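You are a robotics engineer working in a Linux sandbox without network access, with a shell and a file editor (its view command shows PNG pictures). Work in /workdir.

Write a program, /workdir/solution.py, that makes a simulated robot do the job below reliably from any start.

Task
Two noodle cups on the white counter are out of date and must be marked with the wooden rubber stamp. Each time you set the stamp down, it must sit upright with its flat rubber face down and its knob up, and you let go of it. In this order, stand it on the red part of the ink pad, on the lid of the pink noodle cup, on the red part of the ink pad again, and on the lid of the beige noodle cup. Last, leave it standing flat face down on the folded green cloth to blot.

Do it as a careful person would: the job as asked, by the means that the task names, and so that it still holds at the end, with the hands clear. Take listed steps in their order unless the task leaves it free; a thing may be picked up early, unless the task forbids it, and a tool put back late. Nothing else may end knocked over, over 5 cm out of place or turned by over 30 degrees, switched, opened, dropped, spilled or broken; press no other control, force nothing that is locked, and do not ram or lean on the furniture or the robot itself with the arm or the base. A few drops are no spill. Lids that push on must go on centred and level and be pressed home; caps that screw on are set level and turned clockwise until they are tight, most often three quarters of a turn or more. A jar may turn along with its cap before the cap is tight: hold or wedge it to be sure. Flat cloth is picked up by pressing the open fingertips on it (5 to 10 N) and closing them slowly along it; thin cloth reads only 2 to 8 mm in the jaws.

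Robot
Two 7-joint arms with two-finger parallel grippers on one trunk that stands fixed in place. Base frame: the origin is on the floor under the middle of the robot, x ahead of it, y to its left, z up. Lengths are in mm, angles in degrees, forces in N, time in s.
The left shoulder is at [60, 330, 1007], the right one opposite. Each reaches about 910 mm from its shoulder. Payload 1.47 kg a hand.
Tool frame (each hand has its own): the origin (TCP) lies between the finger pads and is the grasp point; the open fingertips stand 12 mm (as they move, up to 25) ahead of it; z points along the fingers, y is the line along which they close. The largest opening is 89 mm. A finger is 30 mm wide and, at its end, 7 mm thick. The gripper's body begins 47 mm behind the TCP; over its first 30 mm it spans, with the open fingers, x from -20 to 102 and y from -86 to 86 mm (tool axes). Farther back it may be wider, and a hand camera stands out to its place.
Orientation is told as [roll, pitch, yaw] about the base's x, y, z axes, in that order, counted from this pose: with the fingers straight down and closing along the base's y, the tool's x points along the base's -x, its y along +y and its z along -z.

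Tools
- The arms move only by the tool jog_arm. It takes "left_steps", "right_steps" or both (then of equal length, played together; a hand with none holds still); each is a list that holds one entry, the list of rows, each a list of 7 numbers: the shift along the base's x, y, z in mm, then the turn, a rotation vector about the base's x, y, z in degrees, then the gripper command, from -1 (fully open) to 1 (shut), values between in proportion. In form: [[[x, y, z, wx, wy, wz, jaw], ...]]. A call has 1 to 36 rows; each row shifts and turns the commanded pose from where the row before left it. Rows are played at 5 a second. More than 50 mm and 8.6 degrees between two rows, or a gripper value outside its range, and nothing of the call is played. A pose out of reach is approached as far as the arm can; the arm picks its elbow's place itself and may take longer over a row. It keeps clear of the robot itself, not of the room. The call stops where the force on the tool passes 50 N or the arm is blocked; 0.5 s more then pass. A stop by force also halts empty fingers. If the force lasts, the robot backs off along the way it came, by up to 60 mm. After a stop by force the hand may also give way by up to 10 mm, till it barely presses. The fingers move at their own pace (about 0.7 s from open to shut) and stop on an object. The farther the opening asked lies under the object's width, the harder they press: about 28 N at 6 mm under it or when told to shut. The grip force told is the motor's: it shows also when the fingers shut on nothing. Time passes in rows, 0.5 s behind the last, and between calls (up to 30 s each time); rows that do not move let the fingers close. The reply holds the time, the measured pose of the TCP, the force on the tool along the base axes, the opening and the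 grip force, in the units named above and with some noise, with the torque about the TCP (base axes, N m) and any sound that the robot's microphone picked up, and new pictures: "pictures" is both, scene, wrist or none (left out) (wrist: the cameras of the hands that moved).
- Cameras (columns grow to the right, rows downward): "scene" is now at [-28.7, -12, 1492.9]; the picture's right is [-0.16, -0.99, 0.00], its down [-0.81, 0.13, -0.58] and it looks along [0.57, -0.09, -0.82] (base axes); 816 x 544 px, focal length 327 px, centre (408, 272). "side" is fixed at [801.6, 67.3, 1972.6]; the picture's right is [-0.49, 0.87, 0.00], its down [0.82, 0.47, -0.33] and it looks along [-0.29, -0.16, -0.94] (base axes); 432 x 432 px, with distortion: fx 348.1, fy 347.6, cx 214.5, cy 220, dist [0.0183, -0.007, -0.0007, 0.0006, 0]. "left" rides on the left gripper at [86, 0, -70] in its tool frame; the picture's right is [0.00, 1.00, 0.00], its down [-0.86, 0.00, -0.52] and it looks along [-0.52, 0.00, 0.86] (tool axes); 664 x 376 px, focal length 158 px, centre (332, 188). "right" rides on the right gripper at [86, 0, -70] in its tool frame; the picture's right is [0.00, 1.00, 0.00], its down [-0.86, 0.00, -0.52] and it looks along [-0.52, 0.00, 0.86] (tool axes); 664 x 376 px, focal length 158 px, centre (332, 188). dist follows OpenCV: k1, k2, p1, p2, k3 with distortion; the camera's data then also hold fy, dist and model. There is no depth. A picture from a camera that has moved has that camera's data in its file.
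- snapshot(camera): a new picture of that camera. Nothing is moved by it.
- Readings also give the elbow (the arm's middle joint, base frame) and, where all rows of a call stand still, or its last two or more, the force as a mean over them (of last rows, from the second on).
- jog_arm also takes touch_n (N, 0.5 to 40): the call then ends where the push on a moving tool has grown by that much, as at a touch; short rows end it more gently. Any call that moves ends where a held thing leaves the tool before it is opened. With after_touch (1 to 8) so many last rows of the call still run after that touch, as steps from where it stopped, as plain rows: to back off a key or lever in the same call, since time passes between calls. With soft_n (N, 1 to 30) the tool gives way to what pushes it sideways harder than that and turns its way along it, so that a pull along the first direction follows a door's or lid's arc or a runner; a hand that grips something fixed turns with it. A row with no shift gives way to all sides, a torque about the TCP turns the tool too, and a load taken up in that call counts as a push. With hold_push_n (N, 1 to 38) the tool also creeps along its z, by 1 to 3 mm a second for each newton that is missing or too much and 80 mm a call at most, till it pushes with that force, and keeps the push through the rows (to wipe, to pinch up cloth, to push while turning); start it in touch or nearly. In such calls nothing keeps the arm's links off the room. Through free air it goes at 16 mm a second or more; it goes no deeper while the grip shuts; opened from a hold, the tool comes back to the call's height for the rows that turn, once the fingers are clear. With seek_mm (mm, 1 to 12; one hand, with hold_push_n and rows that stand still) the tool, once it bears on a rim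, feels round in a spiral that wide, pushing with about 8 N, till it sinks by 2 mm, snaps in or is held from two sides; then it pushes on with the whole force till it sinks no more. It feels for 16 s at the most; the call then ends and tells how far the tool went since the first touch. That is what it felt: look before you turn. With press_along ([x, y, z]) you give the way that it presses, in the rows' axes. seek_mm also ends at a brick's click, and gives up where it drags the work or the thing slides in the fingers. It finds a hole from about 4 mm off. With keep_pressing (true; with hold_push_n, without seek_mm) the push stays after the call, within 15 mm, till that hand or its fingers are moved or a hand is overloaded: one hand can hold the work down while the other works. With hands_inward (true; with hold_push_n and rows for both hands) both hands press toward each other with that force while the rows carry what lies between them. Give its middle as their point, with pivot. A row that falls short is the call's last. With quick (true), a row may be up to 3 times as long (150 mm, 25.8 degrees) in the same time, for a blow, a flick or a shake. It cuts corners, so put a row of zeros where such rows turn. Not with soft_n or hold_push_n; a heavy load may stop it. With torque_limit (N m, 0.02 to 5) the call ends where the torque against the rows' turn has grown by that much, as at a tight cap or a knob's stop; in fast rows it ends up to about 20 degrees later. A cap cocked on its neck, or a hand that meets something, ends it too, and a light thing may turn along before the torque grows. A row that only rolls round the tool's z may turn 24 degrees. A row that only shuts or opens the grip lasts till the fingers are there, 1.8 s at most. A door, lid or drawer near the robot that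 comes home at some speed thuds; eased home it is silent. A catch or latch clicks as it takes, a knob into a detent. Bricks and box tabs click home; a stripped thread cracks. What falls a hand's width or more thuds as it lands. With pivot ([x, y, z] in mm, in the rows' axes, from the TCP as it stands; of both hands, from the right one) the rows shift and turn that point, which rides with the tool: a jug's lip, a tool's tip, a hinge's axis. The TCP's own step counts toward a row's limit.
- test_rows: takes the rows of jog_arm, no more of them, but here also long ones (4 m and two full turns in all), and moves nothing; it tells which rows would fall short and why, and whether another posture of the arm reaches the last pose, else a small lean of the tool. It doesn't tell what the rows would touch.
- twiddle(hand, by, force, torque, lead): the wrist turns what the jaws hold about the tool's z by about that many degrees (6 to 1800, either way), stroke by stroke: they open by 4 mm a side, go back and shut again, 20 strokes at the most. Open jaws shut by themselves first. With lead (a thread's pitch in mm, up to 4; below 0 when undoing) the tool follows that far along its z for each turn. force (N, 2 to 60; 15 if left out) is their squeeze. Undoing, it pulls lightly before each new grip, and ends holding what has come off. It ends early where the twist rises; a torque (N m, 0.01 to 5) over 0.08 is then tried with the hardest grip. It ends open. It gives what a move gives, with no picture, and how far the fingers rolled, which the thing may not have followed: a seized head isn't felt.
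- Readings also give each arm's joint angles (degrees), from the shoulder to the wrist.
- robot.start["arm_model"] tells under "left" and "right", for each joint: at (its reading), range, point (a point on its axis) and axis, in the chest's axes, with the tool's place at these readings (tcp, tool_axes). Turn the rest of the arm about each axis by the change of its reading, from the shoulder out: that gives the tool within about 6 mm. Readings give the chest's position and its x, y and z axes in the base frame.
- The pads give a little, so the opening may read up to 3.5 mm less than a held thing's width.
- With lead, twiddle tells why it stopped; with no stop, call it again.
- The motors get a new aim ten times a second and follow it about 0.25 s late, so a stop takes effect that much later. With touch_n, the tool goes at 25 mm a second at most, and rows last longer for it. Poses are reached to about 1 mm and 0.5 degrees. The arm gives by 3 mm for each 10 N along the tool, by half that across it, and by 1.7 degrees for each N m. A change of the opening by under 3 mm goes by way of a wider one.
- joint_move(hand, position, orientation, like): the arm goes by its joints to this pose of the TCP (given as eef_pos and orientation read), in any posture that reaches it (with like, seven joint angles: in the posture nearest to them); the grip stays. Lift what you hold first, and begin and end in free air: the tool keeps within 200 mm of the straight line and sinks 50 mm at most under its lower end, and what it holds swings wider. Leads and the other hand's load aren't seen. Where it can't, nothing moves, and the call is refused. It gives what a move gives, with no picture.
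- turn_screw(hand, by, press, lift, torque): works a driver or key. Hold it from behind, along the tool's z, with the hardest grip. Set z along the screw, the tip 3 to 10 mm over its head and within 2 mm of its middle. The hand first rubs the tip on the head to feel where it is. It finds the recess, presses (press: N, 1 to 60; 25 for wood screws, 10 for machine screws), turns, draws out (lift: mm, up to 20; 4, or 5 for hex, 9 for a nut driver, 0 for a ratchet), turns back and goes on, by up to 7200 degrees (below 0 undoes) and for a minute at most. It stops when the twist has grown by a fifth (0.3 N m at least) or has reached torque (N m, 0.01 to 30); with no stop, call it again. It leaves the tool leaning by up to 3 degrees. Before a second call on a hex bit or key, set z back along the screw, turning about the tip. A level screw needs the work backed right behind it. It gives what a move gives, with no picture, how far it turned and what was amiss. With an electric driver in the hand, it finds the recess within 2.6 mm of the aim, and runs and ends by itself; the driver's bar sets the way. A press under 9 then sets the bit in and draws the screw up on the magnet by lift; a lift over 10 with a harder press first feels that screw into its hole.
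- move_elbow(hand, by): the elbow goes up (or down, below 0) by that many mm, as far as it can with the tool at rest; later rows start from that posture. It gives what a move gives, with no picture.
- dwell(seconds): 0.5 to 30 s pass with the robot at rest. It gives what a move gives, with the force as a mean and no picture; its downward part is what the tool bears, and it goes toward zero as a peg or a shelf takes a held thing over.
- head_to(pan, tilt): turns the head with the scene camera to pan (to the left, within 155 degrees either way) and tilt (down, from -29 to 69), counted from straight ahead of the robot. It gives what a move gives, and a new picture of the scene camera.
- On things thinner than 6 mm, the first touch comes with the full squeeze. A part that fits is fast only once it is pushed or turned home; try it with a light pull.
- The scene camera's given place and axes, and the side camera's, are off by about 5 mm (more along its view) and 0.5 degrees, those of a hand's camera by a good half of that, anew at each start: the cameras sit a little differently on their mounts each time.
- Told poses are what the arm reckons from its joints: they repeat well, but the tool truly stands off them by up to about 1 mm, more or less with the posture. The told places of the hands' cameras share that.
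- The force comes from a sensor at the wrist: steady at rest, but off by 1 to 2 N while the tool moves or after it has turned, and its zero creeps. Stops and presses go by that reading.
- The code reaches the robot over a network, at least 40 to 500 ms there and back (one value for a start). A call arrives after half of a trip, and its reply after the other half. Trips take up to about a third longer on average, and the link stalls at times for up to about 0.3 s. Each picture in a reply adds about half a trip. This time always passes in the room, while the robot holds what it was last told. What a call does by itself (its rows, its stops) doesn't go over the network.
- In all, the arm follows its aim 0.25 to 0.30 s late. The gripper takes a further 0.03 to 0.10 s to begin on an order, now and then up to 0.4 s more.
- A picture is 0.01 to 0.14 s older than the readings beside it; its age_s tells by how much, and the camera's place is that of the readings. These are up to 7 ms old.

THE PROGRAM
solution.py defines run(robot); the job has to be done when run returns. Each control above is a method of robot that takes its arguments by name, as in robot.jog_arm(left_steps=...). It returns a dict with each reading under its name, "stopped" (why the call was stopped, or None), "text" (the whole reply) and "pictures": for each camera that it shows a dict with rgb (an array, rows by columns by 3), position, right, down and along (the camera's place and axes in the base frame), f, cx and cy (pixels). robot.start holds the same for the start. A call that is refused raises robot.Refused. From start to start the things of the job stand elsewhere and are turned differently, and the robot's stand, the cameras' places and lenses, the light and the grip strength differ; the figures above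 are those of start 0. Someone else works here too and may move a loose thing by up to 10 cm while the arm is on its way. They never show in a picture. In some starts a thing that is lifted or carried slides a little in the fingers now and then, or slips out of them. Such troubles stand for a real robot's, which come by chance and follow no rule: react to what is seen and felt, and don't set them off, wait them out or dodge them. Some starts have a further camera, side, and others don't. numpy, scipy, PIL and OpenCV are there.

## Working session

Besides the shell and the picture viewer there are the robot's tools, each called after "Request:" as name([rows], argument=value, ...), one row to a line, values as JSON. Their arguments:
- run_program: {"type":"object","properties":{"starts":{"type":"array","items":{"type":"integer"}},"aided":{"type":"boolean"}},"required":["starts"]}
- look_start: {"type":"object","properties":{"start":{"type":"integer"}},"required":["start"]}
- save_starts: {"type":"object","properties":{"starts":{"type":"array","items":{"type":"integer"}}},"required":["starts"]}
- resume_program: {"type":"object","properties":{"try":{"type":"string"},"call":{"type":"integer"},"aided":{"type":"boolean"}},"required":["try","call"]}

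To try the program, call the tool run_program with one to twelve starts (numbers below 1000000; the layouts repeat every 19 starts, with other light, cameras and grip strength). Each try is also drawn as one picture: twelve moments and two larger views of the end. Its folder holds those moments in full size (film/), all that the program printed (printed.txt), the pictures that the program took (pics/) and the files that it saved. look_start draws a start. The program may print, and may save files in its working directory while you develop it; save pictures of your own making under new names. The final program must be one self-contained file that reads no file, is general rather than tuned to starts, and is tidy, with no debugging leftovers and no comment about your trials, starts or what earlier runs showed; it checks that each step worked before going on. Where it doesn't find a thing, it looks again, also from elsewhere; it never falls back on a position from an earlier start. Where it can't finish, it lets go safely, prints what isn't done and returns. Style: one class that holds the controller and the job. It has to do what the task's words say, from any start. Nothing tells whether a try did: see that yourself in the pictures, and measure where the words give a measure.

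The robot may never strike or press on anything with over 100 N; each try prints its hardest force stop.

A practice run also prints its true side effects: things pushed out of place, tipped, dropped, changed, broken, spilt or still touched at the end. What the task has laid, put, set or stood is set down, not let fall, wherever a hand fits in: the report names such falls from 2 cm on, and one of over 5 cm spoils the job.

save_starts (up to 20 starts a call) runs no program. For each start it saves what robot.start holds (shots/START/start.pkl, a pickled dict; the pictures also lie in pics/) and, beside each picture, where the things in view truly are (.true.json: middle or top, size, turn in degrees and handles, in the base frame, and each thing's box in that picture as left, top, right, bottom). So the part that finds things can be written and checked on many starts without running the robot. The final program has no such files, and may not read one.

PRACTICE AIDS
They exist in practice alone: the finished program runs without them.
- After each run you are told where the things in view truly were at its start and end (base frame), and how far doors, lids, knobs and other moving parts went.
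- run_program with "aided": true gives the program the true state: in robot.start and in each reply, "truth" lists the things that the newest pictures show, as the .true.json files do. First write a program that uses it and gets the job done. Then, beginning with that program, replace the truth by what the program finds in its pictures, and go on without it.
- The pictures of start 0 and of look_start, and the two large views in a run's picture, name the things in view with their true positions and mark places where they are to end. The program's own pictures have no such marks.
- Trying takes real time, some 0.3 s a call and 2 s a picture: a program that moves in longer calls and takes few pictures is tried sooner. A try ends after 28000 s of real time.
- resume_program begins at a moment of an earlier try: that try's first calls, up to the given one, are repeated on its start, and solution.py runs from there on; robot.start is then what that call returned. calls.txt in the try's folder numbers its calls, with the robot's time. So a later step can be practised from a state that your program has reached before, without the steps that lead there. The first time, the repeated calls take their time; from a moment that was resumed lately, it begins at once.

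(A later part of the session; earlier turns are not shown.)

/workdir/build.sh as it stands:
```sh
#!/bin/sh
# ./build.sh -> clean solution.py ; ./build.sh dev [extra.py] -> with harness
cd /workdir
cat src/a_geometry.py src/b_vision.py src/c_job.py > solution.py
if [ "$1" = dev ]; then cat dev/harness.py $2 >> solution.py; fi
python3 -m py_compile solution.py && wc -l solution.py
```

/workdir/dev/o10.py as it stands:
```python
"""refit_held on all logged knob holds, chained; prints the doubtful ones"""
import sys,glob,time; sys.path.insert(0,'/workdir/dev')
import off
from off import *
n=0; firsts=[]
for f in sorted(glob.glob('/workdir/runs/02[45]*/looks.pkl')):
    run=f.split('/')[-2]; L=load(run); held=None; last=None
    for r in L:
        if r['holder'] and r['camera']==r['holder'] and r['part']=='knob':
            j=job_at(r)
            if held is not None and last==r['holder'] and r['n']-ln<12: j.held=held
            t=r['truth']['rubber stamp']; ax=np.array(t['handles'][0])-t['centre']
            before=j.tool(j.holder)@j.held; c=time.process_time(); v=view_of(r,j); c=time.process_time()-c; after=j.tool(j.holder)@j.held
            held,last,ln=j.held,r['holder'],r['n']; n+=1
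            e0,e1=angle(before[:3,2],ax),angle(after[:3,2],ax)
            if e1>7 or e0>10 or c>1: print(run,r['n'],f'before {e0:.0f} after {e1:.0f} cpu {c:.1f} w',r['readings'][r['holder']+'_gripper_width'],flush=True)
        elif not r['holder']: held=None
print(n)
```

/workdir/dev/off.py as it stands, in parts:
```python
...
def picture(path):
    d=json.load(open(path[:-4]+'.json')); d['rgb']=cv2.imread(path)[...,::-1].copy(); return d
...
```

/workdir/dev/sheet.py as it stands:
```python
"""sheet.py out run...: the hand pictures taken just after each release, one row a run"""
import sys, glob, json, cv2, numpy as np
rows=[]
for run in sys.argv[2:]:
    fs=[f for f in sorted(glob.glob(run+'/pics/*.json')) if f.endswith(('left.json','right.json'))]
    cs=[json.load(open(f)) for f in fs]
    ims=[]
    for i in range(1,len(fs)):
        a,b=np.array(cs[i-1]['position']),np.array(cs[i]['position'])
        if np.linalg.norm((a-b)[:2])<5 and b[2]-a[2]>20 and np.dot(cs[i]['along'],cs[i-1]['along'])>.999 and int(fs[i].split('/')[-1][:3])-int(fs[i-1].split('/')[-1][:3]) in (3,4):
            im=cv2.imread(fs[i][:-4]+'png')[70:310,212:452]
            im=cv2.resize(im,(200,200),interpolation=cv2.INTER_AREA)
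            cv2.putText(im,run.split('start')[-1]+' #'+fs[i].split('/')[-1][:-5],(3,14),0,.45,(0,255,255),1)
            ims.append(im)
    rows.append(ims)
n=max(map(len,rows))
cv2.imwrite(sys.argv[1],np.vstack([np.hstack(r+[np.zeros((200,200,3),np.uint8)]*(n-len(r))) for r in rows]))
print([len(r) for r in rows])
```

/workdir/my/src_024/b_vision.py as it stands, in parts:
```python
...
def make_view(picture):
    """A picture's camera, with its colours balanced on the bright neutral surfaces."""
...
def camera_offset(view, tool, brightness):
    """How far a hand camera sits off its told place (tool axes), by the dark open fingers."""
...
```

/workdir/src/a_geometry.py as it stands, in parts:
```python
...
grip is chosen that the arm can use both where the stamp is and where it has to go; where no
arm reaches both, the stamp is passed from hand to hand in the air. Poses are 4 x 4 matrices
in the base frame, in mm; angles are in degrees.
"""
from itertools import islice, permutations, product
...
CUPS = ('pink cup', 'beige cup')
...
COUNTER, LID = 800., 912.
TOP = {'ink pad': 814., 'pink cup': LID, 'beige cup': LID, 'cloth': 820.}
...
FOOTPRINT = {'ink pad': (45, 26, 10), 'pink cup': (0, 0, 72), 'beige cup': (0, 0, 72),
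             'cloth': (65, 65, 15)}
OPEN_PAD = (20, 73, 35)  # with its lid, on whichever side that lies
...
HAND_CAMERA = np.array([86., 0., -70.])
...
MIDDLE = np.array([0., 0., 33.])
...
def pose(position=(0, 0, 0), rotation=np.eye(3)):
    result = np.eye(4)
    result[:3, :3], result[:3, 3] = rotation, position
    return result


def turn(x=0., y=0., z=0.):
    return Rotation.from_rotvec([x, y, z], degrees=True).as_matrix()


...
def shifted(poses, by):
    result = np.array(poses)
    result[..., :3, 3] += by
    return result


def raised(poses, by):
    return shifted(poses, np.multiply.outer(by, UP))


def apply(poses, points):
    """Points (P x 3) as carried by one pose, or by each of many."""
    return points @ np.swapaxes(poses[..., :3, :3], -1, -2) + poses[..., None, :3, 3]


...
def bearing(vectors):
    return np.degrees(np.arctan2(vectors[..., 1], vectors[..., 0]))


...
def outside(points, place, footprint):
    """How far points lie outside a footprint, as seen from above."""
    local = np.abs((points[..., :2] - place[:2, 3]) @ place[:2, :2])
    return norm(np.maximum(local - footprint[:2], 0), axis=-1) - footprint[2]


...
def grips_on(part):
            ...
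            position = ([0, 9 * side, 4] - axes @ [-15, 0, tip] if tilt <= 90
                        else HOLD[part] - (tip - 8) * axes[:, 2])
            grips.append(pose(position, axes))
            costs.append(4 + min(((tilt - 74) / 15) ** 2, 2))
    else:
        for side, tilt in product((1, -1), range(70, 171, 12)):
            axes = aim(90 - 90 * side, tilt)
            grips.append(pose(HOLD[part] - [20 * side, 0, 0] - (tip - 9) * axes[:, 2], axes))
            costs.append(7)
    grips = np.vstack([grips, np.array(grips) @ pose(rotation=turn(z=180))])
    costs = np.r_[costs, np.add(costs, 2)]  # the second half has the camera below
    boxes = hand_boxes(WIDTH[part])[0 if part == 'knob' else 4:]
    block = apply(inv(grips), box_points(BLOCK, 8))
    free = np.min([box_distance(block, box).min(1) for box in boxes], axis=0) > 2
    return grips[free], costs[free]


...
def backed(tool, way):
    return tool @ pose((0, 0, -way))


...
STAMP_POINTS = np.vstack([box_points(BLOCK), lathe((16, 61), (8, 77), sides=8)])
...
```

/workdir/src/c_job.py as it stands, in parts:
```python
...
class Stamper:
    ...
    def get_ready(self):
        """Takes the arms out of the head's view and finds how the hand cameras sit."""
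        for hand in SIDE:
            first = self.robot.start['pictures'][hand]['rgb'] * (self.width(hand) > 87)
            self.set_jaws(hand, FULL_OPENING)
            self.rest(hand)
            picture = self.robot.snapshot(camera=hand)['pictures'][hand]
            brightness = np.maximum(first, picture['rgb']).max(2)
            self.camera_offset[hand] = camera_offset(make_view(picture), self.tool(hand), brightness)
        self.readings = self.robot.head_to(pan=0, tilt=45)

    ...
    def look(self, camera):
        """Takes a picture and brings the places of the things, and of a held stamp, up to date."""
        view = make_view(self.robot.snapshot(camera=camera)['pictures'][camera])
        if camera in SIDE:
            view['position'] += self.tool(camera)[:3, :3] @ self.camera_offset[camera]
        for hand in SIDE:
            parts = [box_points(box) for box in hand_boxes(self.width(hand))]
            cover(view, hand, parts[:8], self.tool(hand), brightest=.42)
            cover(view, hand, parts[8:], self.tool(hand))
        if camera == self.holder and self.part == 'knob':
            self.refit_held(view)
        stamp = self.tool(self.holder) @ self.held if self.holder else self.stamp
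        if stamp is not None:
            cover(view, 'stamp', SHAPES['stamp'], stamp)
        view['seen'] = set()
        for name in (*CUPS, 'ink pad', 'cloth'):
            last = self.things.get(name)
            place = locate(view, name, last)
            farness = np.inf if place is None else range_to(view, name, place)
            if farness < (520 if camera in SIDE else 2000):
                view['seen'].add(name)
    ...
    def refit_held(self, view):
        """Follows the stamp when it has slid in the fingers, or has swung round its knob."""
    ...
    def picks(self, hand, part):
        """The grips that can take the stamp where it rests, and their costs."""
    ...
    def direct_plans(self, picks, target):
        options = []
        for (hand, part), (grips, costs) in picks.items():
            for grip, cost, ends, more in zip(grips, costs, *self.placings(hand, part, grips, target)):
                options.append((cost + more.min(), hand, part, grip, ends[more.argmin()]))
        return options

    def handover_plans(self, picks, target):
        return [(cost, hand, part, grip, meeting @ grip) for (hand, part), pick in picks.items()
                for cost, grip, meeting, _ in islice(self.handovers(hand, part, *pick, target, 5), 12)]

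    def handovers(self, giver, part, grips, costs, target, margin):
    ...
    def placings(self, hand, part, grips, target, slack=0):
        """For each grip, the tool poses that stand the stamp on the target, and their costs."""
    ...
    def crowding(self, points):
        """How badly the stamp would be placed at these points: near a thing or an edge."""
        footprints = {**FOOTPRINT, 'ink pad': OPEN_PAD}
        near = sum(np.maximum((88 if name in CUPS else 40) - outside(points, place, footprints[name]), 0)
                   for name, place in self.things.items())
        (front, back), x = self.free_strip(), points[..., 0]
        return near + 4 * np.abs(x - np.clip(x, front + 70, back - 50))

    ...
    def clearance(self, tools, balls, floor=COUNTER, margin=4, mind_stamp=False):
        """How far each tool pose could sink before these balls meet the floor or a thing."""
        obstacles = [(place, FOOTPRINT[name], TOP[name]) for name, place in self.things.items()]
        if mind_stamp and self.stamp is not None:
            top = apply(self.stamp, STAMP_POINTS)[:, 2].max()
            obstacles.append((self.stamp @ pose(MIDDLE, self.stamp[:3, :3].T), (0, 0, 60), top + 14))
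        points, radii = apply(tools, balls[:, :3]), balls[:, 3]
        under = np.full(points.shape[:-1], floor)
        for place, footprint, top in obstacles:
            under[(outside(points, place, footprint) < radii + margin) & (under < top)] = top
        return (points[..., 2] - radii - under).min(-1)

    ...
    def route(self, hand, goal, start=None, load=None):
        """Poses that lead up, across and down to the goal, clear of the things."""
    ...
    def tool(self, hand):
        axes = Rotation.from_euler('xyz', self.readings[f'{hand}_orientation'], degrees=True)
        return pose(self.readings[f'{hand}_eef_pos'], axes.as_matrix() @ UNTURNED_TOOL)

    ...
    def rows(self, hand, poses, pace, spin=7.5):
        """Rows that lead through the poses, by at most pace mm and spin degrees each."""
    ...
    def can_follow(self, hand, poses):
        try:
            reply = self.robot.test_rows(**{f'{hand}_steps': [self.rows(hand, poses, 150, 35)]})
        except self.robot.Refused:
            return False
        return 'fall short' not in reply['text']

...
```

```bash
cd /workdir && python3 - <<'E'
p='src/c_job.py'; s=open(p).read()
s=s.replace("""        if camera == self.holder and self.part == 'knob':
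            self.refit_held(view)
""","""        if camera == self.holder and self.part == 'knob':
            if apply(inv(self.held), HAND_CAMERA[None])[0, 2] > 70:  # the wood shows, not the ink
                self.refit_held(view)
""")
open(p,'w').write(s)
E
python3 dev/o10.py | grep -v "start2 [34]"; grep -v " look \[" runs/025_start4/out.txt | grep -v watch_stamp | cut -c1-200 | head -60
```

```text
024_start12 81 before 0 after 7 cpu 0.2 w 25.2
024_start12 320 before 10 after 10 cpu 0.1 w 30.7
025_start12 34 before 4 after 7 cpu 0.1 w 24.9
025_start12 84 before 6 after 8 cpu 0.2 w 26.1
025_start12 88 before 3 after 7 cpu 0.1 w 25.5
025_start12 100 before 6 after 7 cpu 0.1 w 25.5
025_start2 280 before 2 after 8 cpu 0.1 w 31.2
025_start2 282 before 77 after 77 cpu 0.2 w 30.8
025_start2 284 before 79 after 9 cpu 1.6 w 30.8
025_start2 286 before 10 after 10 cpu 0.2 w 30.8
025_start2 294 before 54 after 26 cpu 0.2 w 30.8
025_start2 296 before 25 after 21 cpu 0.2 w 30.8
025_start2 298 before 23 after 23 cpu 0.2 w 30.8
025_start4 58 before 2 after 8 cpu 0.2 w 27.6
387
   3.2 #1 rest ['left']  cpu 0.0
   6.6 #3 rest ['right']  cpu 0.0
  15.6 #13 inspect [] True | knob [653.  26. 861.] tilt 0 yaw 79 err [0. 1. 0.] true tilt 0 yaw 80.0 cpu 1.4
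 found [653.0, 25.0, 839.0] tilt 0 err [0. 1. 0.] axis err 0 est tilt 0
  15.6 #14 choose_grip ['ink pad'] right knob tilt 28 head -11 strain 0.8 cam 0.5 cpu 0.2
  26.6 #21 take_hold ['right', 'knob']  | knob [652.  26. 861.] tilt 0 yaw 80 err [-1.  2.  0.] true tilt 0 yaw 80.0 w 31.2 F [0.1, -0.2, 0.4] j [ 19.  38.  22.  89. -50.  44.  78.] cpu 0.0
  27.8 #24 choose_spot ['ink pad'] [-0.  0.] cpu 0.0
  34.3 #29 carry []  cpu 0.5
DROP 1 near [ 657. -209.  902.] call 31
  41.3 #35 touch_down ['right']  | knob [ 662. -209.  891.] tilt 0 yaw 83 w 30.4 F [-0.6, 0.0, 1.1] j [ -6.  16.  18. 121. -47.  16.  58.] cpu 0.0
  44.5 #39 set_down ['ink pad'] True cpu 1.3
  44.5 #39 stand_on ['ink pad']  cpu 4.9
  44.5 #40 choose_grip ['pink cup'] right knob tilt 28 head -22 strain 0.5 cam 0.5 cpu 0.3
  54.1 #47 take_hold ['right', 'knob']  | knob [ 657. -210.  875.] tilt 0 yaw 83 err [-2.  1. -0.] true tilt 0 yaw 83.0 w 30.8 F [0.0, 0.1, 0.4] j [ -1.  20.  17. 113. -45.  31.  71.] cpu 0.0
  55.4 #50 choose_spot ['pink cup'] [ 0. -0.] cpu 0.0
DROP 2 near [ 757.  -30. 1007.] call 55
  63.4 #55 carry []  cpu 0.5
On the way to the pink cup: the right hand did not reach its aim.
  67.5 #61 choose_spot ['pink cup'] [-0.  0.] cpu 0.0
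  69.7 #64 carry []  cpu 0.2
On the way to the pink cup: the right hand did not reach its aim.
  73.8 #70 choose_spot ['pink cup'] [-0. -0.] cpu 0.0
  76.0 #73 carry []  cpu 0.2
  81.6 #79 touch_down ['right']  | knob [762. -31. 995.] tilt 1 yaw 128 w 27.6 F [0.2, -0.4, 1.6] j [ -9.  36.  37.  90. -34.  17.  16.] cpu 0.0
On the way to the pink cup: the stamp does not sit well.
  83.1 #82 choose_spot ['pink cup'] [ 0. -0.] cpu 0.0
  85.3 #85 carry []  cpu 0.2
  90.8 #91 touch_down ['right']  | knob [761. -32. 995.] tilt 0 yaw 128 w 27.6 F [0.1, 0.0, 1.1] j [ -9.  36.  38.  88. -32.  20.  13.] cpu 0.0
On the way to the pink cup: the stamp does not sit well.
  92.2 #94 choose_spot ['pink cup'] [-0. -0.] cpu 0.0
  94.3 #97 carry []  cpu 0.2
  99.9 #103 touch_down ['right']  | knob [762. -32. 995.] tilt 0 yaw 128 w 27.6 F [0.2, -0.1, 0.5] j [ -8.  36.  37.  88. -32.  20.  14.] cpu 0.0
On the way to the pink cup: the stamp does not sit well.
 101.4 #106 choose_spot ['pink cup'] [ 0. -0.] cpu 0.0
 103.6 #109 carry []  cpu 0.2
 109.2 #115 touch_down ['right']  | knob [761. -31. 995.] tilt 0 yaw 128 w 27.2 F [0.1, 0.0, 0.5] j [ -8.  36.  37.  89. -32.  19.  14.] cpu 0.0
On the way to the pink cup: the stamp does not sit well.
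 110.7 #118 choose_spot ['pink cup'] [-0. -0.] cpu 0.0
 112.8 #121 carry []  cpu 0.2
 118.5 #127 touch_down ['right']  | knob [761. -31. 995.] tilt 0 yaw 128 w 27.2 F [-0.2, -0.4, 1.0] j [ -8.  36.  37.  89. -31.  19.  13.] cpu 0.0
On the way to the pink cup: the stamp does not sit well.
 120.0 #130 choose_spot ['pink cup'] [-0. -0.] cpu 0.0
 122.1 #133 carry []  cpu 0.2
On the way to the pink cup: the right hand did not reach its aim.
 126.1 #139 choose_spot ['pink cup'] [ 0. -0.] cpu 0.0
 128.2 #142 carry []  cpu 0.2
 134.3 #148 touch_down ['right']  | knob [763. -30. 995.] tilt 1 yaw 128 w 27.2 F [-0.2, 0.1, 1.0] j [ -7.  35.  35.  90. -31.  17.  14.] cpu 0.0
On the way to the pink cup: the stamp does not sit well.
 135.7 #151 choose_spot ['pink cup'] [ 0. -0.] cpu 0.0
 137.8 #154 carry []  cpu 0.2
 143.5 #160 touch_down ['right']  | knob [762. -32. 995.] tilt 0 yaw 128 w 27.2 F [-0.2, 0.2, 1.1] j [ -8.  35.  36.  89. -29.  18.  12.] cpu 0.0
On the way to the pink cup: the stamp does not sit well.
 144.9 #163 choose_spot ['pink cup'] [ 0. -0.] cpu 0.0
 147.0 #166 carry []  cpu 0.2
 152.5 #172 touch_down ['right']  | knob [762. -32. 995.] tilt 0 yaw 128 w 27.2 F [-0.2, -0.3, 1.1] j [ -7.  35.  35.  89. -29.  19.  12.] cpu 0.0
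On the way to the pink cup: the stamp does not sit well.
 154.0 #175 choose_spot ['pink cup'] [-0. -0.] cpu 0.0
 156.2 #178 carry []  cpu 0.2
On the way to the pink cup: the right hand did not reach its aim.
 160.2 #184 choose_spot ['cloth'] [ 0. -0.] cpu 0.0
```

```bash
cd /workdir && sed -i "s/            costs.append(7)/            costs.append(11)/" src/a_geometry.py; awk 'length>100 {print FILENAME":"FNR": "length" "$0}' src/*.py; ./build.sh; python3 -m pyflakes solution.py 2>/dev/null | head; python3 - <<'E'
import ast,re
s=open('/workdir/solution.py').read(); t=ast.parse(s)
names=[n.name for n in ast.walk(t) if isinstance(n,ast.FunctionDef)]+[x.id for n in t.body if isinstance(n,ast.Assign) for tt in n.targets for x in ast.walk(tt) if isinstance(x,ast.Name)]
print([n for n in names if len(re.findall(r'\b'+n+r'\b',s))<2])
E
```

```text
src/c_job.py:47: 101             self.camera_offset[hand] = camera_offset(make_view(picture), self.tool(hand), brightness)
src/c_job.py:144: 102         self.stamp = pose(np.r_[place[:2, 3], TOP.get(target, COUNTER)], turn(z=bearing(place[:, 0])))
src/c_job.py:432: 103             if self.can_follow(hand, self.route(hand, backed(tool, 50)) + [tool, shifted(tool, pull)]):
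src/c_job.py:454: 101         usable = np.isfinite(costs) & (np.abs(tools[:, 2, 1]) < .55) & (lift < (1 if upright else 9))
src/c_job.py:460: 103             for grip, cost, ends, more in zip(grips, costs, *self.placings(hand, part, grips, target)):
src/c_job.py:466: 103                 for cost, grip, meeting, _ in islice(self.handovers(hand, part, *pick, target, 5), 12)]
src/c_job.py:489: 105                 yield least[first, second], grips[first], raised(meeting, max(-room, -20)), takes[second]
src/c_job.py:540: 105         near = sum(np.maximum((88 if name in CUPS else 40) - outside(points, place, footprints[name]), 0)
src/c_job.py:555: 101             obstacles.append((self.stamp @ pose(MIDDLE, self.stamp[:3, :3].T), (0, 0, 60), top + 14))
src/c_job.py:648: 104             self.readings = self.robot.jog_arm(**{f'{hand}_steps': [rows[first:first + 36]]}, **options)
1324 solution.py
['__init__']
```

```bash
cd /workdir && python3 - <<'E'
p='src/c_job.py'; s=open(p).read()
def rep(a,b):
    global s
    assert s.count(a)==1,a
    s=s.replace(a,b)
rep("""            brightness = np.maximum(first, picture['rgb']).max(2)
            self.camera_offset[hand] = camera_offset(make_view(picture), self.tool(hand), brightness)
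""","""            view, brightness = make_view(picture), np.maximum(first, picture['rgb']).max(2)
            self.camera_offset[hand] = camera_offset(view, self.tool(hand), brightness)
""")
rep("""        self.stamp = pose(np.r_[place[:2, 3], TOP.get(target, COUNTER)], turn(z=bearing(place[:, 0])))
""","""        self.stamp = pose((*place[:2, 3], TOP.get(target, COUNTER)), turn(z=bearing(place[:, 0])))
""")
rep("""            if self.can_follow(hand, self.route(hand, backed(tool, 50)) + [tool, shifted(tool, pull)]):
""","""            way = self.route(hand, backed(tool, 50)) + [tool, shifted(tool, pull)]
            if self.can_follow(hand, way):
""")
rep("""        usable = np.isfinite(costs) & (np.abs(tools[:, 2, 1]) < .55) & (lift < (1 if upright else 9))
""","""        level = np.abs(tools[:, 2, 1]) < .55
        usable = np.isfinite(costs) & level & (lift < (1 if upright else 9))
""")
rep("""            for grip, cost, ends, more in zip(grips, costs, *self.placings(hand, part, grips, target)):
""","""            placings = self.placings(hand, part, grips, target)
            for grip, cost, ends, more in zip(grips, costs, *placings):
""")
rep("""        return [(cost, hand, part, grip, meeting @ grip) for (hand, part), pick in picks.items()
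                for cost, grip, meeting, _ in islice(self.handovers(hand, part, *pick, target, 5), 12)]
""","""        options = []
        for (hand, part), (grips, costs) in picks.items():
            handovers = self.handovers(hand, part, grips, costs, target, margin=5)
            for cost, grip, meeting, _ in islice(handovers, 12):
                options.append((cost, hand, part, grip, meeting @ grip))
        return options
""")
rep("""                yield least[first, second], grips[first], raised(meeting, max(-room, -20)), takes[second]
""","""                meeting = raised(meeting, max(-room, -20))
                yield least[first, second], grips[first], meeting, takes[second]
""")
rep("""        footprints = {**FOOTPRINT, 'ink pad': OPEN_PAD}
        near = sum(np.maximum((88 if name in CUPS else 40) - outside(points, place, footprints[name]), 0)
                   for name, place in self.things.items())
""","""        near = 0
        for name, place in self.things.items():
            gap = outside(points, place, OPEN_PAD if name == 'ink pad' else FOOTPRINT[name])
            near += np.maximum((88 if name in CUPS else 40) - gap, 0)
""")
rep("""            top = apply(self.stamp, STAMP_POINTS)[:, 2].max()
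            obstacles.append((self.stamp @ pose(MIDDLE, self.stamp[:3, :3].T), (0, 0, 60), top + 14))
""","""            middle = pose(apply(self.stamp, MIDDLE[None])[0])
            obstacles.append((middle, (0, 0, 60), apply(self.stamp, STAMP_POINTS)[:, 2].max() + 14))
""")
rep("""            self.readings = self.robot.jog_arm(**{f'{hand}_steps': [rows[first:first + 36]]}, **options)
""","""            steps = {f'{hand}_steps': [rows[first:first + 36]]}
            self.readings = self.robot.jog_arm(**steps, **options)
""")
open(p,'w').write(s)
p='src/a_geometry.py'; s=open(p).read()
rep("""arm reaches both, the stamp is passed from hand to hand in the air. Poses are 4 x 4 matrices
in the base frame, in mm; angles are in degrees.
""","""arm reaches both, the stamp is passed from hand to hand in the air. It is carried low and well
within the counter; if it falls, it is looked for, drawn into the open if need be, and taken up
again. Poses are 4 x 4 matrices in the base frame, in mm; angles are in degrees.
""")
open(p,'w').write(s)
E
awk 'length>100 {print FILENAME":"FNR": "length" "$0}' src/*.py; ./build.sh
```

```text
1335 solution.py
```

Request:
run_program(starts=[133,134,135,136,137,138,139,140,141,142], aided=false)

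```text
start 133: the program ran to its end; ended at 158 s after 151 calls; force stops 0; side effects: none; picture: runs/026_start133/film.png
truly, at the start (base frame, mm): rubber stamp middle [495.0, 17.0, 839.0], turned -78.0 degrees; ink pad top [673.0, -124.0, 814.0], turned -50.0 degrees; prawn noodle cup middle [730.0, 70.0, 856.0], turned -90.0 degrees; mushroom noodle cup middle [650.0, -488.0, 856.0], turned 131.0 degrees; folded cleaning cloth middle [593.0, 312.0, 810.0], turned 146.0 degrees
truly, at the end (base frame, mm): rubber stamp middle [592.0, 309.0, 859.0], turned -25.0 degrees; ink pad top [673.0, -124.0, 814.0], turned -50.0 degrees; prawn noodle cup middle [730.0, 70.0, 856.0], turned -90.0 degrees; mushroom noodle cup middle [650.0, -488.0, 856.0], turned 131.0 degrees; folded cleaning cloth middle [593.0, 312.0, 810.0], turned 146.0 degrees; scan key middle [665.0, 560.0, 829.0], slid to -0.0 (shut 0.0, open 2.0); price checker middle [680.0, 560.0, 814.0], turned -90.0 degrees
truly, parts that move: scan key slides from 0 (shut) to 2 (open) mm: -0 at the start, -0 to -0 on the way, -0 at the end; left counter drawer slides from 0 (shut) to 380 (open) mm: 0 at the start, 0 to 0 on the way, 0 at the end; shop scale tare button slides from 0 (shut) to 2 (open) mm: -0 at the start, -0 to -0 on the way, -0 at the end; biscuit price key slides from 0 (shut) to 2 (open) mm: -0 at the start, -0 to -0 on the way, -0 at the end; rusk price key slides from 0 (shut) to 2 (open) mm: -0 at the start, -0 to -0 on the way, -0 at the end; sweets price key slides from 0 (shut) to 2 (open) mm: -0 at the start, -0 to -0 on the way, -0 at the end; print key slides from 0 (shut) to 2 (open) mm: -0 at the start, -0 to -0 on the way, -0 at the end;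 printer lid turns from 0 (shut) to 105 (open) degrees: -0 at the start, -0 to -0 on the way, -0 at the end
Both cups are stamped and the stamp stands on the cloth.

start 134: the program ran to its end; ended at 180 s after 153 calls; force stops 0; side effects: none; picture: runs/026_start134/film.png
truly, at the start (base frame, mm): rubber stamp middle [602.0, -30.0, 839.0], turned 119.0 degrees; ink pad top [714.0, -145.0, 814.0], turned -86.0 degrees; prawn noodle cup middle [716.0, 35.0, 856.0], turned -178.0 degrees; mushroom noodle cup middle [736.0, -309.0, 856.0], turned -118.0 degrees; folded cleaning cloth middle [665.0, 257.0, 810.0], turned -153.0 degrees
truly, at the end (base frame, mm): rubber stamp middle [666.0, 255.0, 859.0], turned 136.0 degrees; ink pad top [714.0, -145.0, 814.0], turned -86.0 degrees; prawn noodle cup middle [716.0, 35.0, 856.0], turned -178.0 degrees; mushroom noodle cup middle [736.0, -309.0, 856.0], turned -118.0 degrees; folded cleaning cloth middle [665.0, 257.0, 810.0], turned -153.0 degrees
truly, parts that move: biscuit price key slides from 0 (shut) to 2 (open) mm: -0 at the start, -0 to -0 on the way, -0 at the end; rusk price key slides from 0 (shut) to 2 (open) mm: -0 at the start, -0 to -0 on the way, -0 at the end; sweets price key slides from 0 (shut) to 2 (open) mm: -0 at the start, -0 to -0 on the way, -0 at the end; left counter drawer slides from 0 (shut) to 380 (open) mm: 0 at the start, 0 to 0 on the way, 0 at the end; shop scale tare button slides from 0 (shut) to 2 (open) mm: -0 at the start, -0 to -0 on the way, -0 at the end; print key slides from 0 (shut) to 2 (open) mm: -0 at the start, -0 to -0 on the way, -0 at the end; printer lid turns from 0 (shut) to 105 (open) degrees: -0 at the start, -0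 to -0 on the way, -0 at the end; scan key slides from 0 (shut) to 2 (open) mm: -0 at the start, -0 to -0 on the way, -0 at the end
On the way to the ink pad: the beige cup is not seen where it was.
Both cups are stamped and the stamp stands on the cloth.

start 135: the program ran to its end; ended at 264 s after 181 calls; force stops 0; side effects: none; picture: runs/026_start135/film.png
truly, at the start (base frame, mm): rubber stamp middle [642.0, 79.0, 839.0], turned -16.0 degrees; ink pad top [752.0, -146.0, 814.0], turned 67.0 degrees; prawn noodle cup middle [768.0, 44.0, 856.0], turned 87.0 degrees; mushroom noodle cup middle [660.0, -358.0, 856.0], turned 110.0 degrees; folded cleaning cloth middle [708.0, 318.0, 810.0], turned -162.0 degrees
truly, at the end (base frame, mm): rubber stamp middle [710.0, 315.0, 859.0], turned -65.0 degrees; ink pad top [752.0, -146.0, 814.0], turned 67.0 degrees; prawn noodle cup middle [768.0, 44.0, 856.0], turned 87.0 degrees; mushroom noodle cup middle [660.0, -358.0, 856.0], turned 110.0 degrees; folded cleaning cloth middle [708.0, 318.0, 810.0], turned -162.0 degrees
truly, parts that move: shop scale tare button slides from 0 (shut) to 2 (open) mm: -0 at the start, -0 to -0 on the way, -0 at the end; biscuit price key slides from 0 (shut) to 2 (open) mm: -0 at the start, -0 to -0 on the way, -0 at the end; rusk price key slides from 0 (shut) to 2 (open) mm: -0 at the start, -0 to -0 on the way, -0 at the end; sweets price key slides from 0 (shut) to 2 (open) mm: -0 at the start, -0 to -0 on the way, -0 at the end; left counter drawer slides from 0 (shut) to 380 (open) mm: 0 at the start, 0 to 0 on the way, 0 at the end; print key slides from 0 (shut) to 2 (open) mm: -0 at the start, -0 to -0 on the way, -0 at the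 end; printer lid turns from 0 (shut) to 105 (open) degrees: -0 at the start, -0 to -0 on the way, -0 at the end; right counter drawer slides from 0 (shut) to 380 (open) mm: 0 at the start, 0 to 0 on the way, 0 at the end
On the way to the cloth: the right hand did not reach its aim.
Both cups are stamped and the stamp stands on the cloth.

start 136: the program ran to its end; ended at 216 s after 149 calls; force stops 0; side effects: none; picture: runs/026_start136/film.png
truly, at the start (base frame, mm): rubber stamp middle [749.0, -106.0, 839.0], turned -161.0 degrees; ink pad top [557.0, -167.0, 814.0], turned -131.0 degrees; prawn noodle cup middle [719.0, 36.0, 856.0], turned 59.0 degrees; mushroom noodle cup middle [687.0, -432.0, 856.0], turned 87.0 degrees; folded cleaning cloth middle [741.0, 307.0, 810.0], turned 152.0 degrees; ink pad middle [584.0, -191.0, 808.0], turned -131.0 degrees
truly, at the end (base frame, mm): rubber stamp middle [716.0, 284.0, 859.0], turned -64.0 degrees; ink pad top [557.0, -167.0, 814.0], turned -131.0 degrees; prawn noodle cup middle [719.0, 36.0, 856.0], turned 59.0 degrees; mushroom noodle cup middle [687.0, -432.0, 856.0], turned 87.0 degrees; folded cleaning cloth middle [741.0, 307.0, 810.0], turned 152.0 degrees
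truly, parts that move: print key slides from 0 (shut) to 2 (open) mm: -0 at the start, -0 to -0 on the way, -0 at the end; sweets price key slides from 0 (shut) to 2 (open) mm: -0 at the start, -0 to -0 on the way, -0 at the end; rusk price key slides from 0 (shut) to 2 (open) mm: -0 at the start, -0 to -0 on the way, -0 at the end; biscuit price key slides from 0 (shut) to 2 (open) mm: -0 at the start, -0 to -0 on the way, -0 at the end; shop scale tare button slides from 0 (shut) to 2 (open) mm: -0 at the start, -0 to -0 on the way, -0 at the end; printer lid turns from 0 (shut) to 105 (open) degrees: -0 at the start, -0 to -0 on the way, -0 at the end; left counter drawer slides from 0 (shut) to 380 (open) mm: 0 at the start, 0 to 0 on the way, 0 at the end; right counter drawer slides from 0 (shut) to 380 (open) mm: 0 at the start, 0 to 0 on the way, 0 at the end
Both cups are stamped and the stamp stands on the cloth.

start 137: the program ran to its end; ended at 155 s after 145 calls; force stops 0; side effects: none; picture: runs/026_start137/film.png
truly, at the start (base frame, mm): rubber stamp middle [653.0, 25.0, 839.0], turned 80.0 degrees; ink pad top [659.0, -209.0, 814.0], turned 91.0 degrees; prawn noodle cup middle [760.0, -33.0, 856.0], turned 93.0 degrees; mushroom noodle cup middle [649.0, -354.0, 856.0], turned 82.0 degrees; folded cleaning cloth middle [690.0, 185.0, 810.0], turned -110.0 degrees
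truly, at the end (base frame, mm): rubber stamp middle [693.0, 185.0, 859.0], turned 129.0 degrees; ink pad top [659.0, -209.0, 814.0], turned 91.0 degrees; prawn noodle cup middle [760.0, -33.0, 856.0], turned 93.0 degrees; mushroom noodle cup middle [649.0, -354.0, 856.0], turned 82.0 degrees; folded cleaning cloth middle [690.0, 185.0, 810.0], turned -110.0 degrees
truly, parts that move: biscuit price key slides from 0 (shut) to 2 (open) mm: -0 at the start, -0 to -0 on the way, -0 at the end; shop scale tare button slides from 0 (shut) to 2 (open) mm: -0 at the start, -0 to -0 on the way, -0 at the end; rusk price key slides from 0 (shut) to 2 (open) mm: -0 at the start, -0 to -0 on the way, -0 at the end; sweets price key slides from 0 (shut) to 2 (open) mm: -0 at the start, -0 to -0 on the way, -0 at the end; print key slides from 0 (shut) to 2 (open) mm: -0 at the start, -0 to -0 on the way, -0 at the end; left counter drawer slides from 0 (shut) to 380 (open) mm: 0 at the start, 0 to 0 on the way, 0 at the end; printer lid turns from 0 (shut) to 105 (open) degrees: -0 at the start, -0 to -0 on the way, -0 at the end; scan key slides from 0 (shut) to 2 (open) mm: -0 at the start, -0 to -0 on the way, -0 at the end
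Both cups are stamped and the stamp stands on the cloth.

start 138: the program ran to its end; ended at 166 s after 147 calls; force stops 0; side effects: none; picture: runs/026_start138/film.png
truly, at the start (base frame, mm): rubber stamp middle [603.0, -12.0, 839.0], turned 124.0 degrees; ink pad top [651.0, -165.0, 814.0], turned 92.0 degrees; prawn noodle cup middle [720.0, 45.0, 856.0], turned -91.0 degrees; mushroom noodle cup middle [597.0, -330.0, 856.0], turned -147.0 degrees; folded cleaning cloth middle [570.0, 333.0, 810.0], turned 136.0 degrees
truly, at the end (base frame, mm): rubber stamp middle [570.0, 332.0, 859.0], turned 145.0 degrees; ink pad top [651.0, -165.0, 814.0], turned 92.0 degrees; prawn noodle cup middle [720.0, 45.0, 856.0], turned -91.0 degrees; mushroom noodle cup middle [597.0, -330.0, 856.0], turned -147.0 degrees; folded cleaning cloth middle [570.0, 333.0, 810.0], turned 136.0 degrees; scan key middle [665.0, 560.0, 829.0], slid to -0.0 (shut 0.0, open 2.0); price checker middle [680.0, 560.0, 814.0], turned -90.0 degrees
truly, parts that move: scan key slides from 0 (shut) to 2 (open) mm: -0 at the start, -0 to -0 on the way, -0 at the end; rusk price key slides from 0 (shut) to 2 (open) mm: -0 at the start, -0 to -0 on the way, -0 at the end; biscuit price key slides from 0 (shut) to 2 (open) mm: -0 at the start, -0 to -0 on the way, -0 at the end; sweets price key slides from 0 (shut) to 2 (open) mm: -0 at the start, -0 to -0 on the way, -0 at the end; print key slides from 0 (shut) to 2 (open) mm: -0 at the start, -0 to -0 on the way, -0 at the end; shop scale tare button slides from 0 (shut) to 2 (open) mm: -0 at the start, -0 to -0 on the way, -0 at the end; left counter drawer slides from 0 (shut) to 380 (open) mm: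 0 at the start, 0 to 0 on the way, 0 at the end; printer lid turns from 0 (shut) to 105 (open) degrees: -0 at the start, -0 to -0 on the way, -0 at the end
Both cups are stamped and the stamp stands on the cloth.

start 139: the program ran to its end; ended at 163 s after 151 calls; force stops 0; side effects: none; picture: runs/026_start139/film.png
truly, at the start (base frame, mm): rubber stamp middle [614.0, -56.0, 839.0], turned 132.0 degrees; ink pad top [543.0, -179.0, 814.0], turned -98.0 degrees; prawn noodle cup middle [769.0, 27.0, 856.0], turned -99.0 degrees; mushroom noodle cup middle [677.0, -355.0, 856.0], turned 110.0 degrees; folded cleaning cloth middle [702.0, 251.0, 810.0], turned 150.0 degrees; ink pad middle [579.0, -184.0, 808.0], turned -98.0 degrees
truly, at the end (base frame, mm): rubber stamp middle [700.0, 248.0, 859.0], turned 130.0 degrees; ink pad top [543.0, -179.0, 814.0], turned -98.0 degrees; prawn noodle cup middle [769.0, 27.0, 856.0], turned -99.0 degrees; mushroom noodle cup middle [677.0, -355.0, 856.0], turned 110.0 degrees; folded cleaning cloth middle [702.0, 251.0, 810.0], turned 150.0 degrees
truly, parts that move: rusk price key slides from 0 (shut) to 2 (open) mm: -0 at the start, -0 to -0 on the way, -0 at the end; biscuit price key slides from 0 (shut) to 2 (open) mm: -0 at the start, -0 to -0 on the way, -0 at the end; sweets price key slides from 0 (shut) to 2 (open) mm: -0 at the start, -0 to -0 on the way, -0 at the end; print key slides from 0 (shut) to 2 (open) mm: -0 at the start, -0 to -0 on the way, -0 at the end; left counter drawer slides from 0 (shut) to 380 (open) mm: 0 at the start, 0 to 0 on the way, 0 at the end; shop scale tare button slides from 0 (shut) to 2 (open) mm: -0 at the start, -0 to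 -0 on the way, -0 at the end; printer lid turns from 0 (shut) to 105 (open) degrees: -0 at the start, -0 to -0 on the way, -0 at the end; scan key slides from 0 (shut) to 2 (open) mm: -0 at the start, -0 to -0 on the way, -0 at the end
Both cups are stamped and the stamp stands on the cloth.

start 140: the program ran to its end; ended at 170 s after 155 calls; force stops 0; side effects: none; picture: runs/026_start140/film.png
truly, at the start (base frame, mm): rubber stamp middle [671.0, 10.0, 839.0], turned -109.0 degrees; ink pad top [631.0, -221.0, 814.0], turned 114.0 degrees; prawn noodle cup middle [780.0, 70.0, 856.0], turned -90.0 degrees; mushroom noodle cup middle [736.0, -470.0, 856.0], turned 175.0 degrees; folded cleaning cloth middle [607.0, 326.0, 810.0], turned -16.0 degrees; ink pad middle [598.0, -236.0, 808.0], turned 114.0 degrees
truly, at the end (base frame, mm): rubber stamp middle [608.0, 329.0, 859.0], turned -43.0 degrees; ink pad top [631.0, -221.0, 814.0], turned 114.0 degrees; prawn noodle cup middle [780.0, 70.0, 856.0], turned -90.0 degrees; mushroom noodle cup middle [736.0, -470.0, 856.0], turned 175.0 degrees; folded cleaning cloth middle [607.0, 326.0, 810.0], turned -16.0 degrees
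truly, parts that move: biscuit price key slides from 0 (shut) to 2 (open) mm: -0 at the start, -0 to -0 on the way, -0 at the end; rusk price key slides from 0 (shut) to 2 (open) mm: -0 at the start, -0 to -0 on the way, -0 at the end; sweets price key slides from 0 (shut) to 2 (open) mm: -0 at the start, -0 to -0 on the way, -0 at the end; print key slides from 0 (shut) to 2 (open) mm: -0 at the start, -0 to -0 on the way, -0 at the end; shop scale tare button slides from 0 (shut) to 2 (open) mm: -0 at the start, -0 to -0 on the way, -0 at the end; left counter drawer slides from 0 (shut) to 380 (open) mm: 0 at the start, 0 to 0 on the way, 0 at the end; printer lid turns from 0 (shut) to 105 (open) degrees: -0 at the start, -0 to -0 on the way, -0 at the end; right counter drawer slides from 0 (shut) to 380 (open) mm: 0 at the start, 0 to 0 on the way, 0 at the end
Both cups are stamped and the stamp stands on the cloth.

start 141: the program ran to its end; ended at 180 s after 149 calls; force stops 0; side effects: none; picture: runs/026_start141/film.png
truly, at the start (base frame, mm): rubber stamp middle [506.0, 108.0, 839.0], turned 38.0 degrees; ink pad top [538.0, -61.0, 814.0], turned -98.0 degrees; prawn noodle cup middle [709.0, 114.0, 856.0], turned -166.0 degrees; mushroom noodle cup middle [600.0, -239.0, 856.0], turned -99.0 degrees; folded cleaning cloth middle [603.0, 396.0, 810.0], turned -105.0 degrees; ink pad middle [574.0, -66.0, 808.0], turned -98.0 degrees
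truly, at the end (base frame, mm): rubber stamp middle [608.0, 395.0, 859.0], turned 136.0 degrees; ink pad top [538.0, -61.0, 814.0], turned -98.0 degrees; prawn noodle cup middle [709.0, 114.0, 856.0], turned -166.0 degrees; mushroom noodle cup middle [600.0, -239.0, 856.0], turned -99.0 degrees; folded cleaning cloth middle [603.0, 396.0, 810.0], turned -105.0 degrees; scan key middle [665.0, 610.0, 829.0], slid to -0.0 (shut 0.0, open 2.0)
truly, parts that move: scan key slides from 0 (shut) to 2 (open) mm: -0 at the start, -0 to -0 on the way, -0 at the end; left counter drawer slides from 0 (shut) to 380 (open) mm: 0 at the start, 0 to 0 on the way, 0 at the end; shop scale tare button slides from 0 (shut) to 2 (open) mm: -0 at the start, -0 to -0 on the way, -0 at the end; biscuit price key slides from 0 (shut) to 2 (open) mm: -0 at the start, -0 to -0 on the way, -0 at the end; rusk price key slides from 0 (shut) to 2 (open) mm: -0 at the start, -0 to -0 on the way, -0 at the end; sweets price key slides from 0 (shut) to 2 (open) mm: -0 at the start, -0 to -0 on the way, -0 at the end; print key slides from 0 (shut) to 2 (open) mm: -0 at the start, -0 to -0 on the way, -0 at the end; printer lid turns from 0 (shut) to 105 (open) degrees: -0 at the start, -0 to -0 on the way, -0 at the end
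Both cups are stamped and the stamp stands on the cloth.

start 142: the program ran to its end; ended at 187 s after 147 calls; force stops 0; side effects: none; picture: runs/026_start142/film.png
truly, at the start (base frame, mm): rubber stamp middle [635.0, 8.0, 839.0], turned -138.0 degrees; ink pad top [699.0, -164.0, 814.0], turned 79.0 degrees; prawn noodle cup middle [758.0, 39.0, 856.0], turned -176.0 degrees; mushroom noodle cup middle [636.0, -343.0, 856.0], turned -126.0 degrees; folded cleaning cloth middle [690.0, 241.0, 810.0], turned 110.0 degrees
truly, at the end (base frame, mm): rubber stamp middle [688.0, 241.0, 859.0], turned -48.0 degrees; ink pad top [699.0, -164.0, 814.0], turned 79.0 degrees; prawn noodle cup middle [758.0, 39.0, 856.0], turned -176.0 degrees; mushroom noodle cup middle [636.0, -343.0, 856.0], turned -126.0 degrees; folded cleaning cloth middle [690.0, 241.0, 810.0], turned 110.0 degrees
truly, parts that move: left counter drawer slides from 0 (shut) to 380 (open) mm: 0 at the start, 0 to 0 on the way, 0 at the end; shop scale tare button slides from 0 (shut) to 2 (open) mm: -0 at the start, -0 to -0 on the way, -0 at the end; biscuit price key slides from 0 (shut) to 2 (open) mm: -0 at the start, -0 to -0 on the way, -0 at the end; rusk price key slides from 0 (shut) to 2 (open) mm: -0 at the start, -0 to -0 on the way, -0 at the end; sweets price key slides from 0 (shut) to 2 (open) mm: -0 at the start, -0 to -0 on the way, -0 at the end; print key slides from 0 (shut) to 2 (open) mm: -0 at the start, -0 to -0 on the way, -0 at the end; printer lid turns from 0 (shut) to 105 (open) degrees: -0 at the start, -0 to -0 on the way, -0 at the end; scan key slides from 0 (shut) to 2 (open) mm: -0 at the start, -0 to -0 on the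 way, -0 at the end
Both cups are stamped and the stamp stands on the cloth.
```

```bash
cd /workdir && cp solution.py my/solution_026.py && cp -r src my/src_026; python3 dev/sheet.py my/sheet026.png runs/026_start*; cat runs/026_start135/calls.txt | sed -n '118,160p' | tr '\n' ';'
```

```text
[5, 6, 6, 5, 5, 5, 5, 5, 5, 5]
118 165.9 s snapshot;119 167.5 s jog_arm;120 170.7 s jog_arm;121 171.1 s snapshot;122 172.7 s jog_arm;123 174.2 s jog_arm;124 175.8 s jog_arm;125 176.2 s snapshot;126 176.9 s test_rows;127 177.4 s test_rows;128 177.8 s snapshot;129 181.7 s jog_arm;130 182.1 s snapshot;131 185.8 s jog_arm;132 186.2 s snapshot;133 189.3 s jog_arm;134 189.7 s snapshot;135 191.7 s jog_arm;136 192.8 s jog_arm;137 193.2 s test_rows;138 193.6 s test_rows;139 194.1 s test_rows;140 194.5 s test_rows;141 194.8 s snapshot;142 198.1 s jog_arm;143 198.5 s snapshot;144 200.4 s jog_arm;145 200.8 s snapshot;146 202.8 s jog_arm;147 206.2 s jog_arm;148 206.6 s snapshot;149 208.5 s jog_arm;150 210.4 s jog_arm;151 210.8 s snapshot;152 217.0 s jog_arm;153 224.0 s joint_move;154 224.4 s test_rows;155 227.9 s jog_arm;156 228.3 s snapshot;157 230.0 s jog_arm;158 233.1 s jog_arm;159 233.5 s snapshot;160 235.3 s jog_arm;
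```

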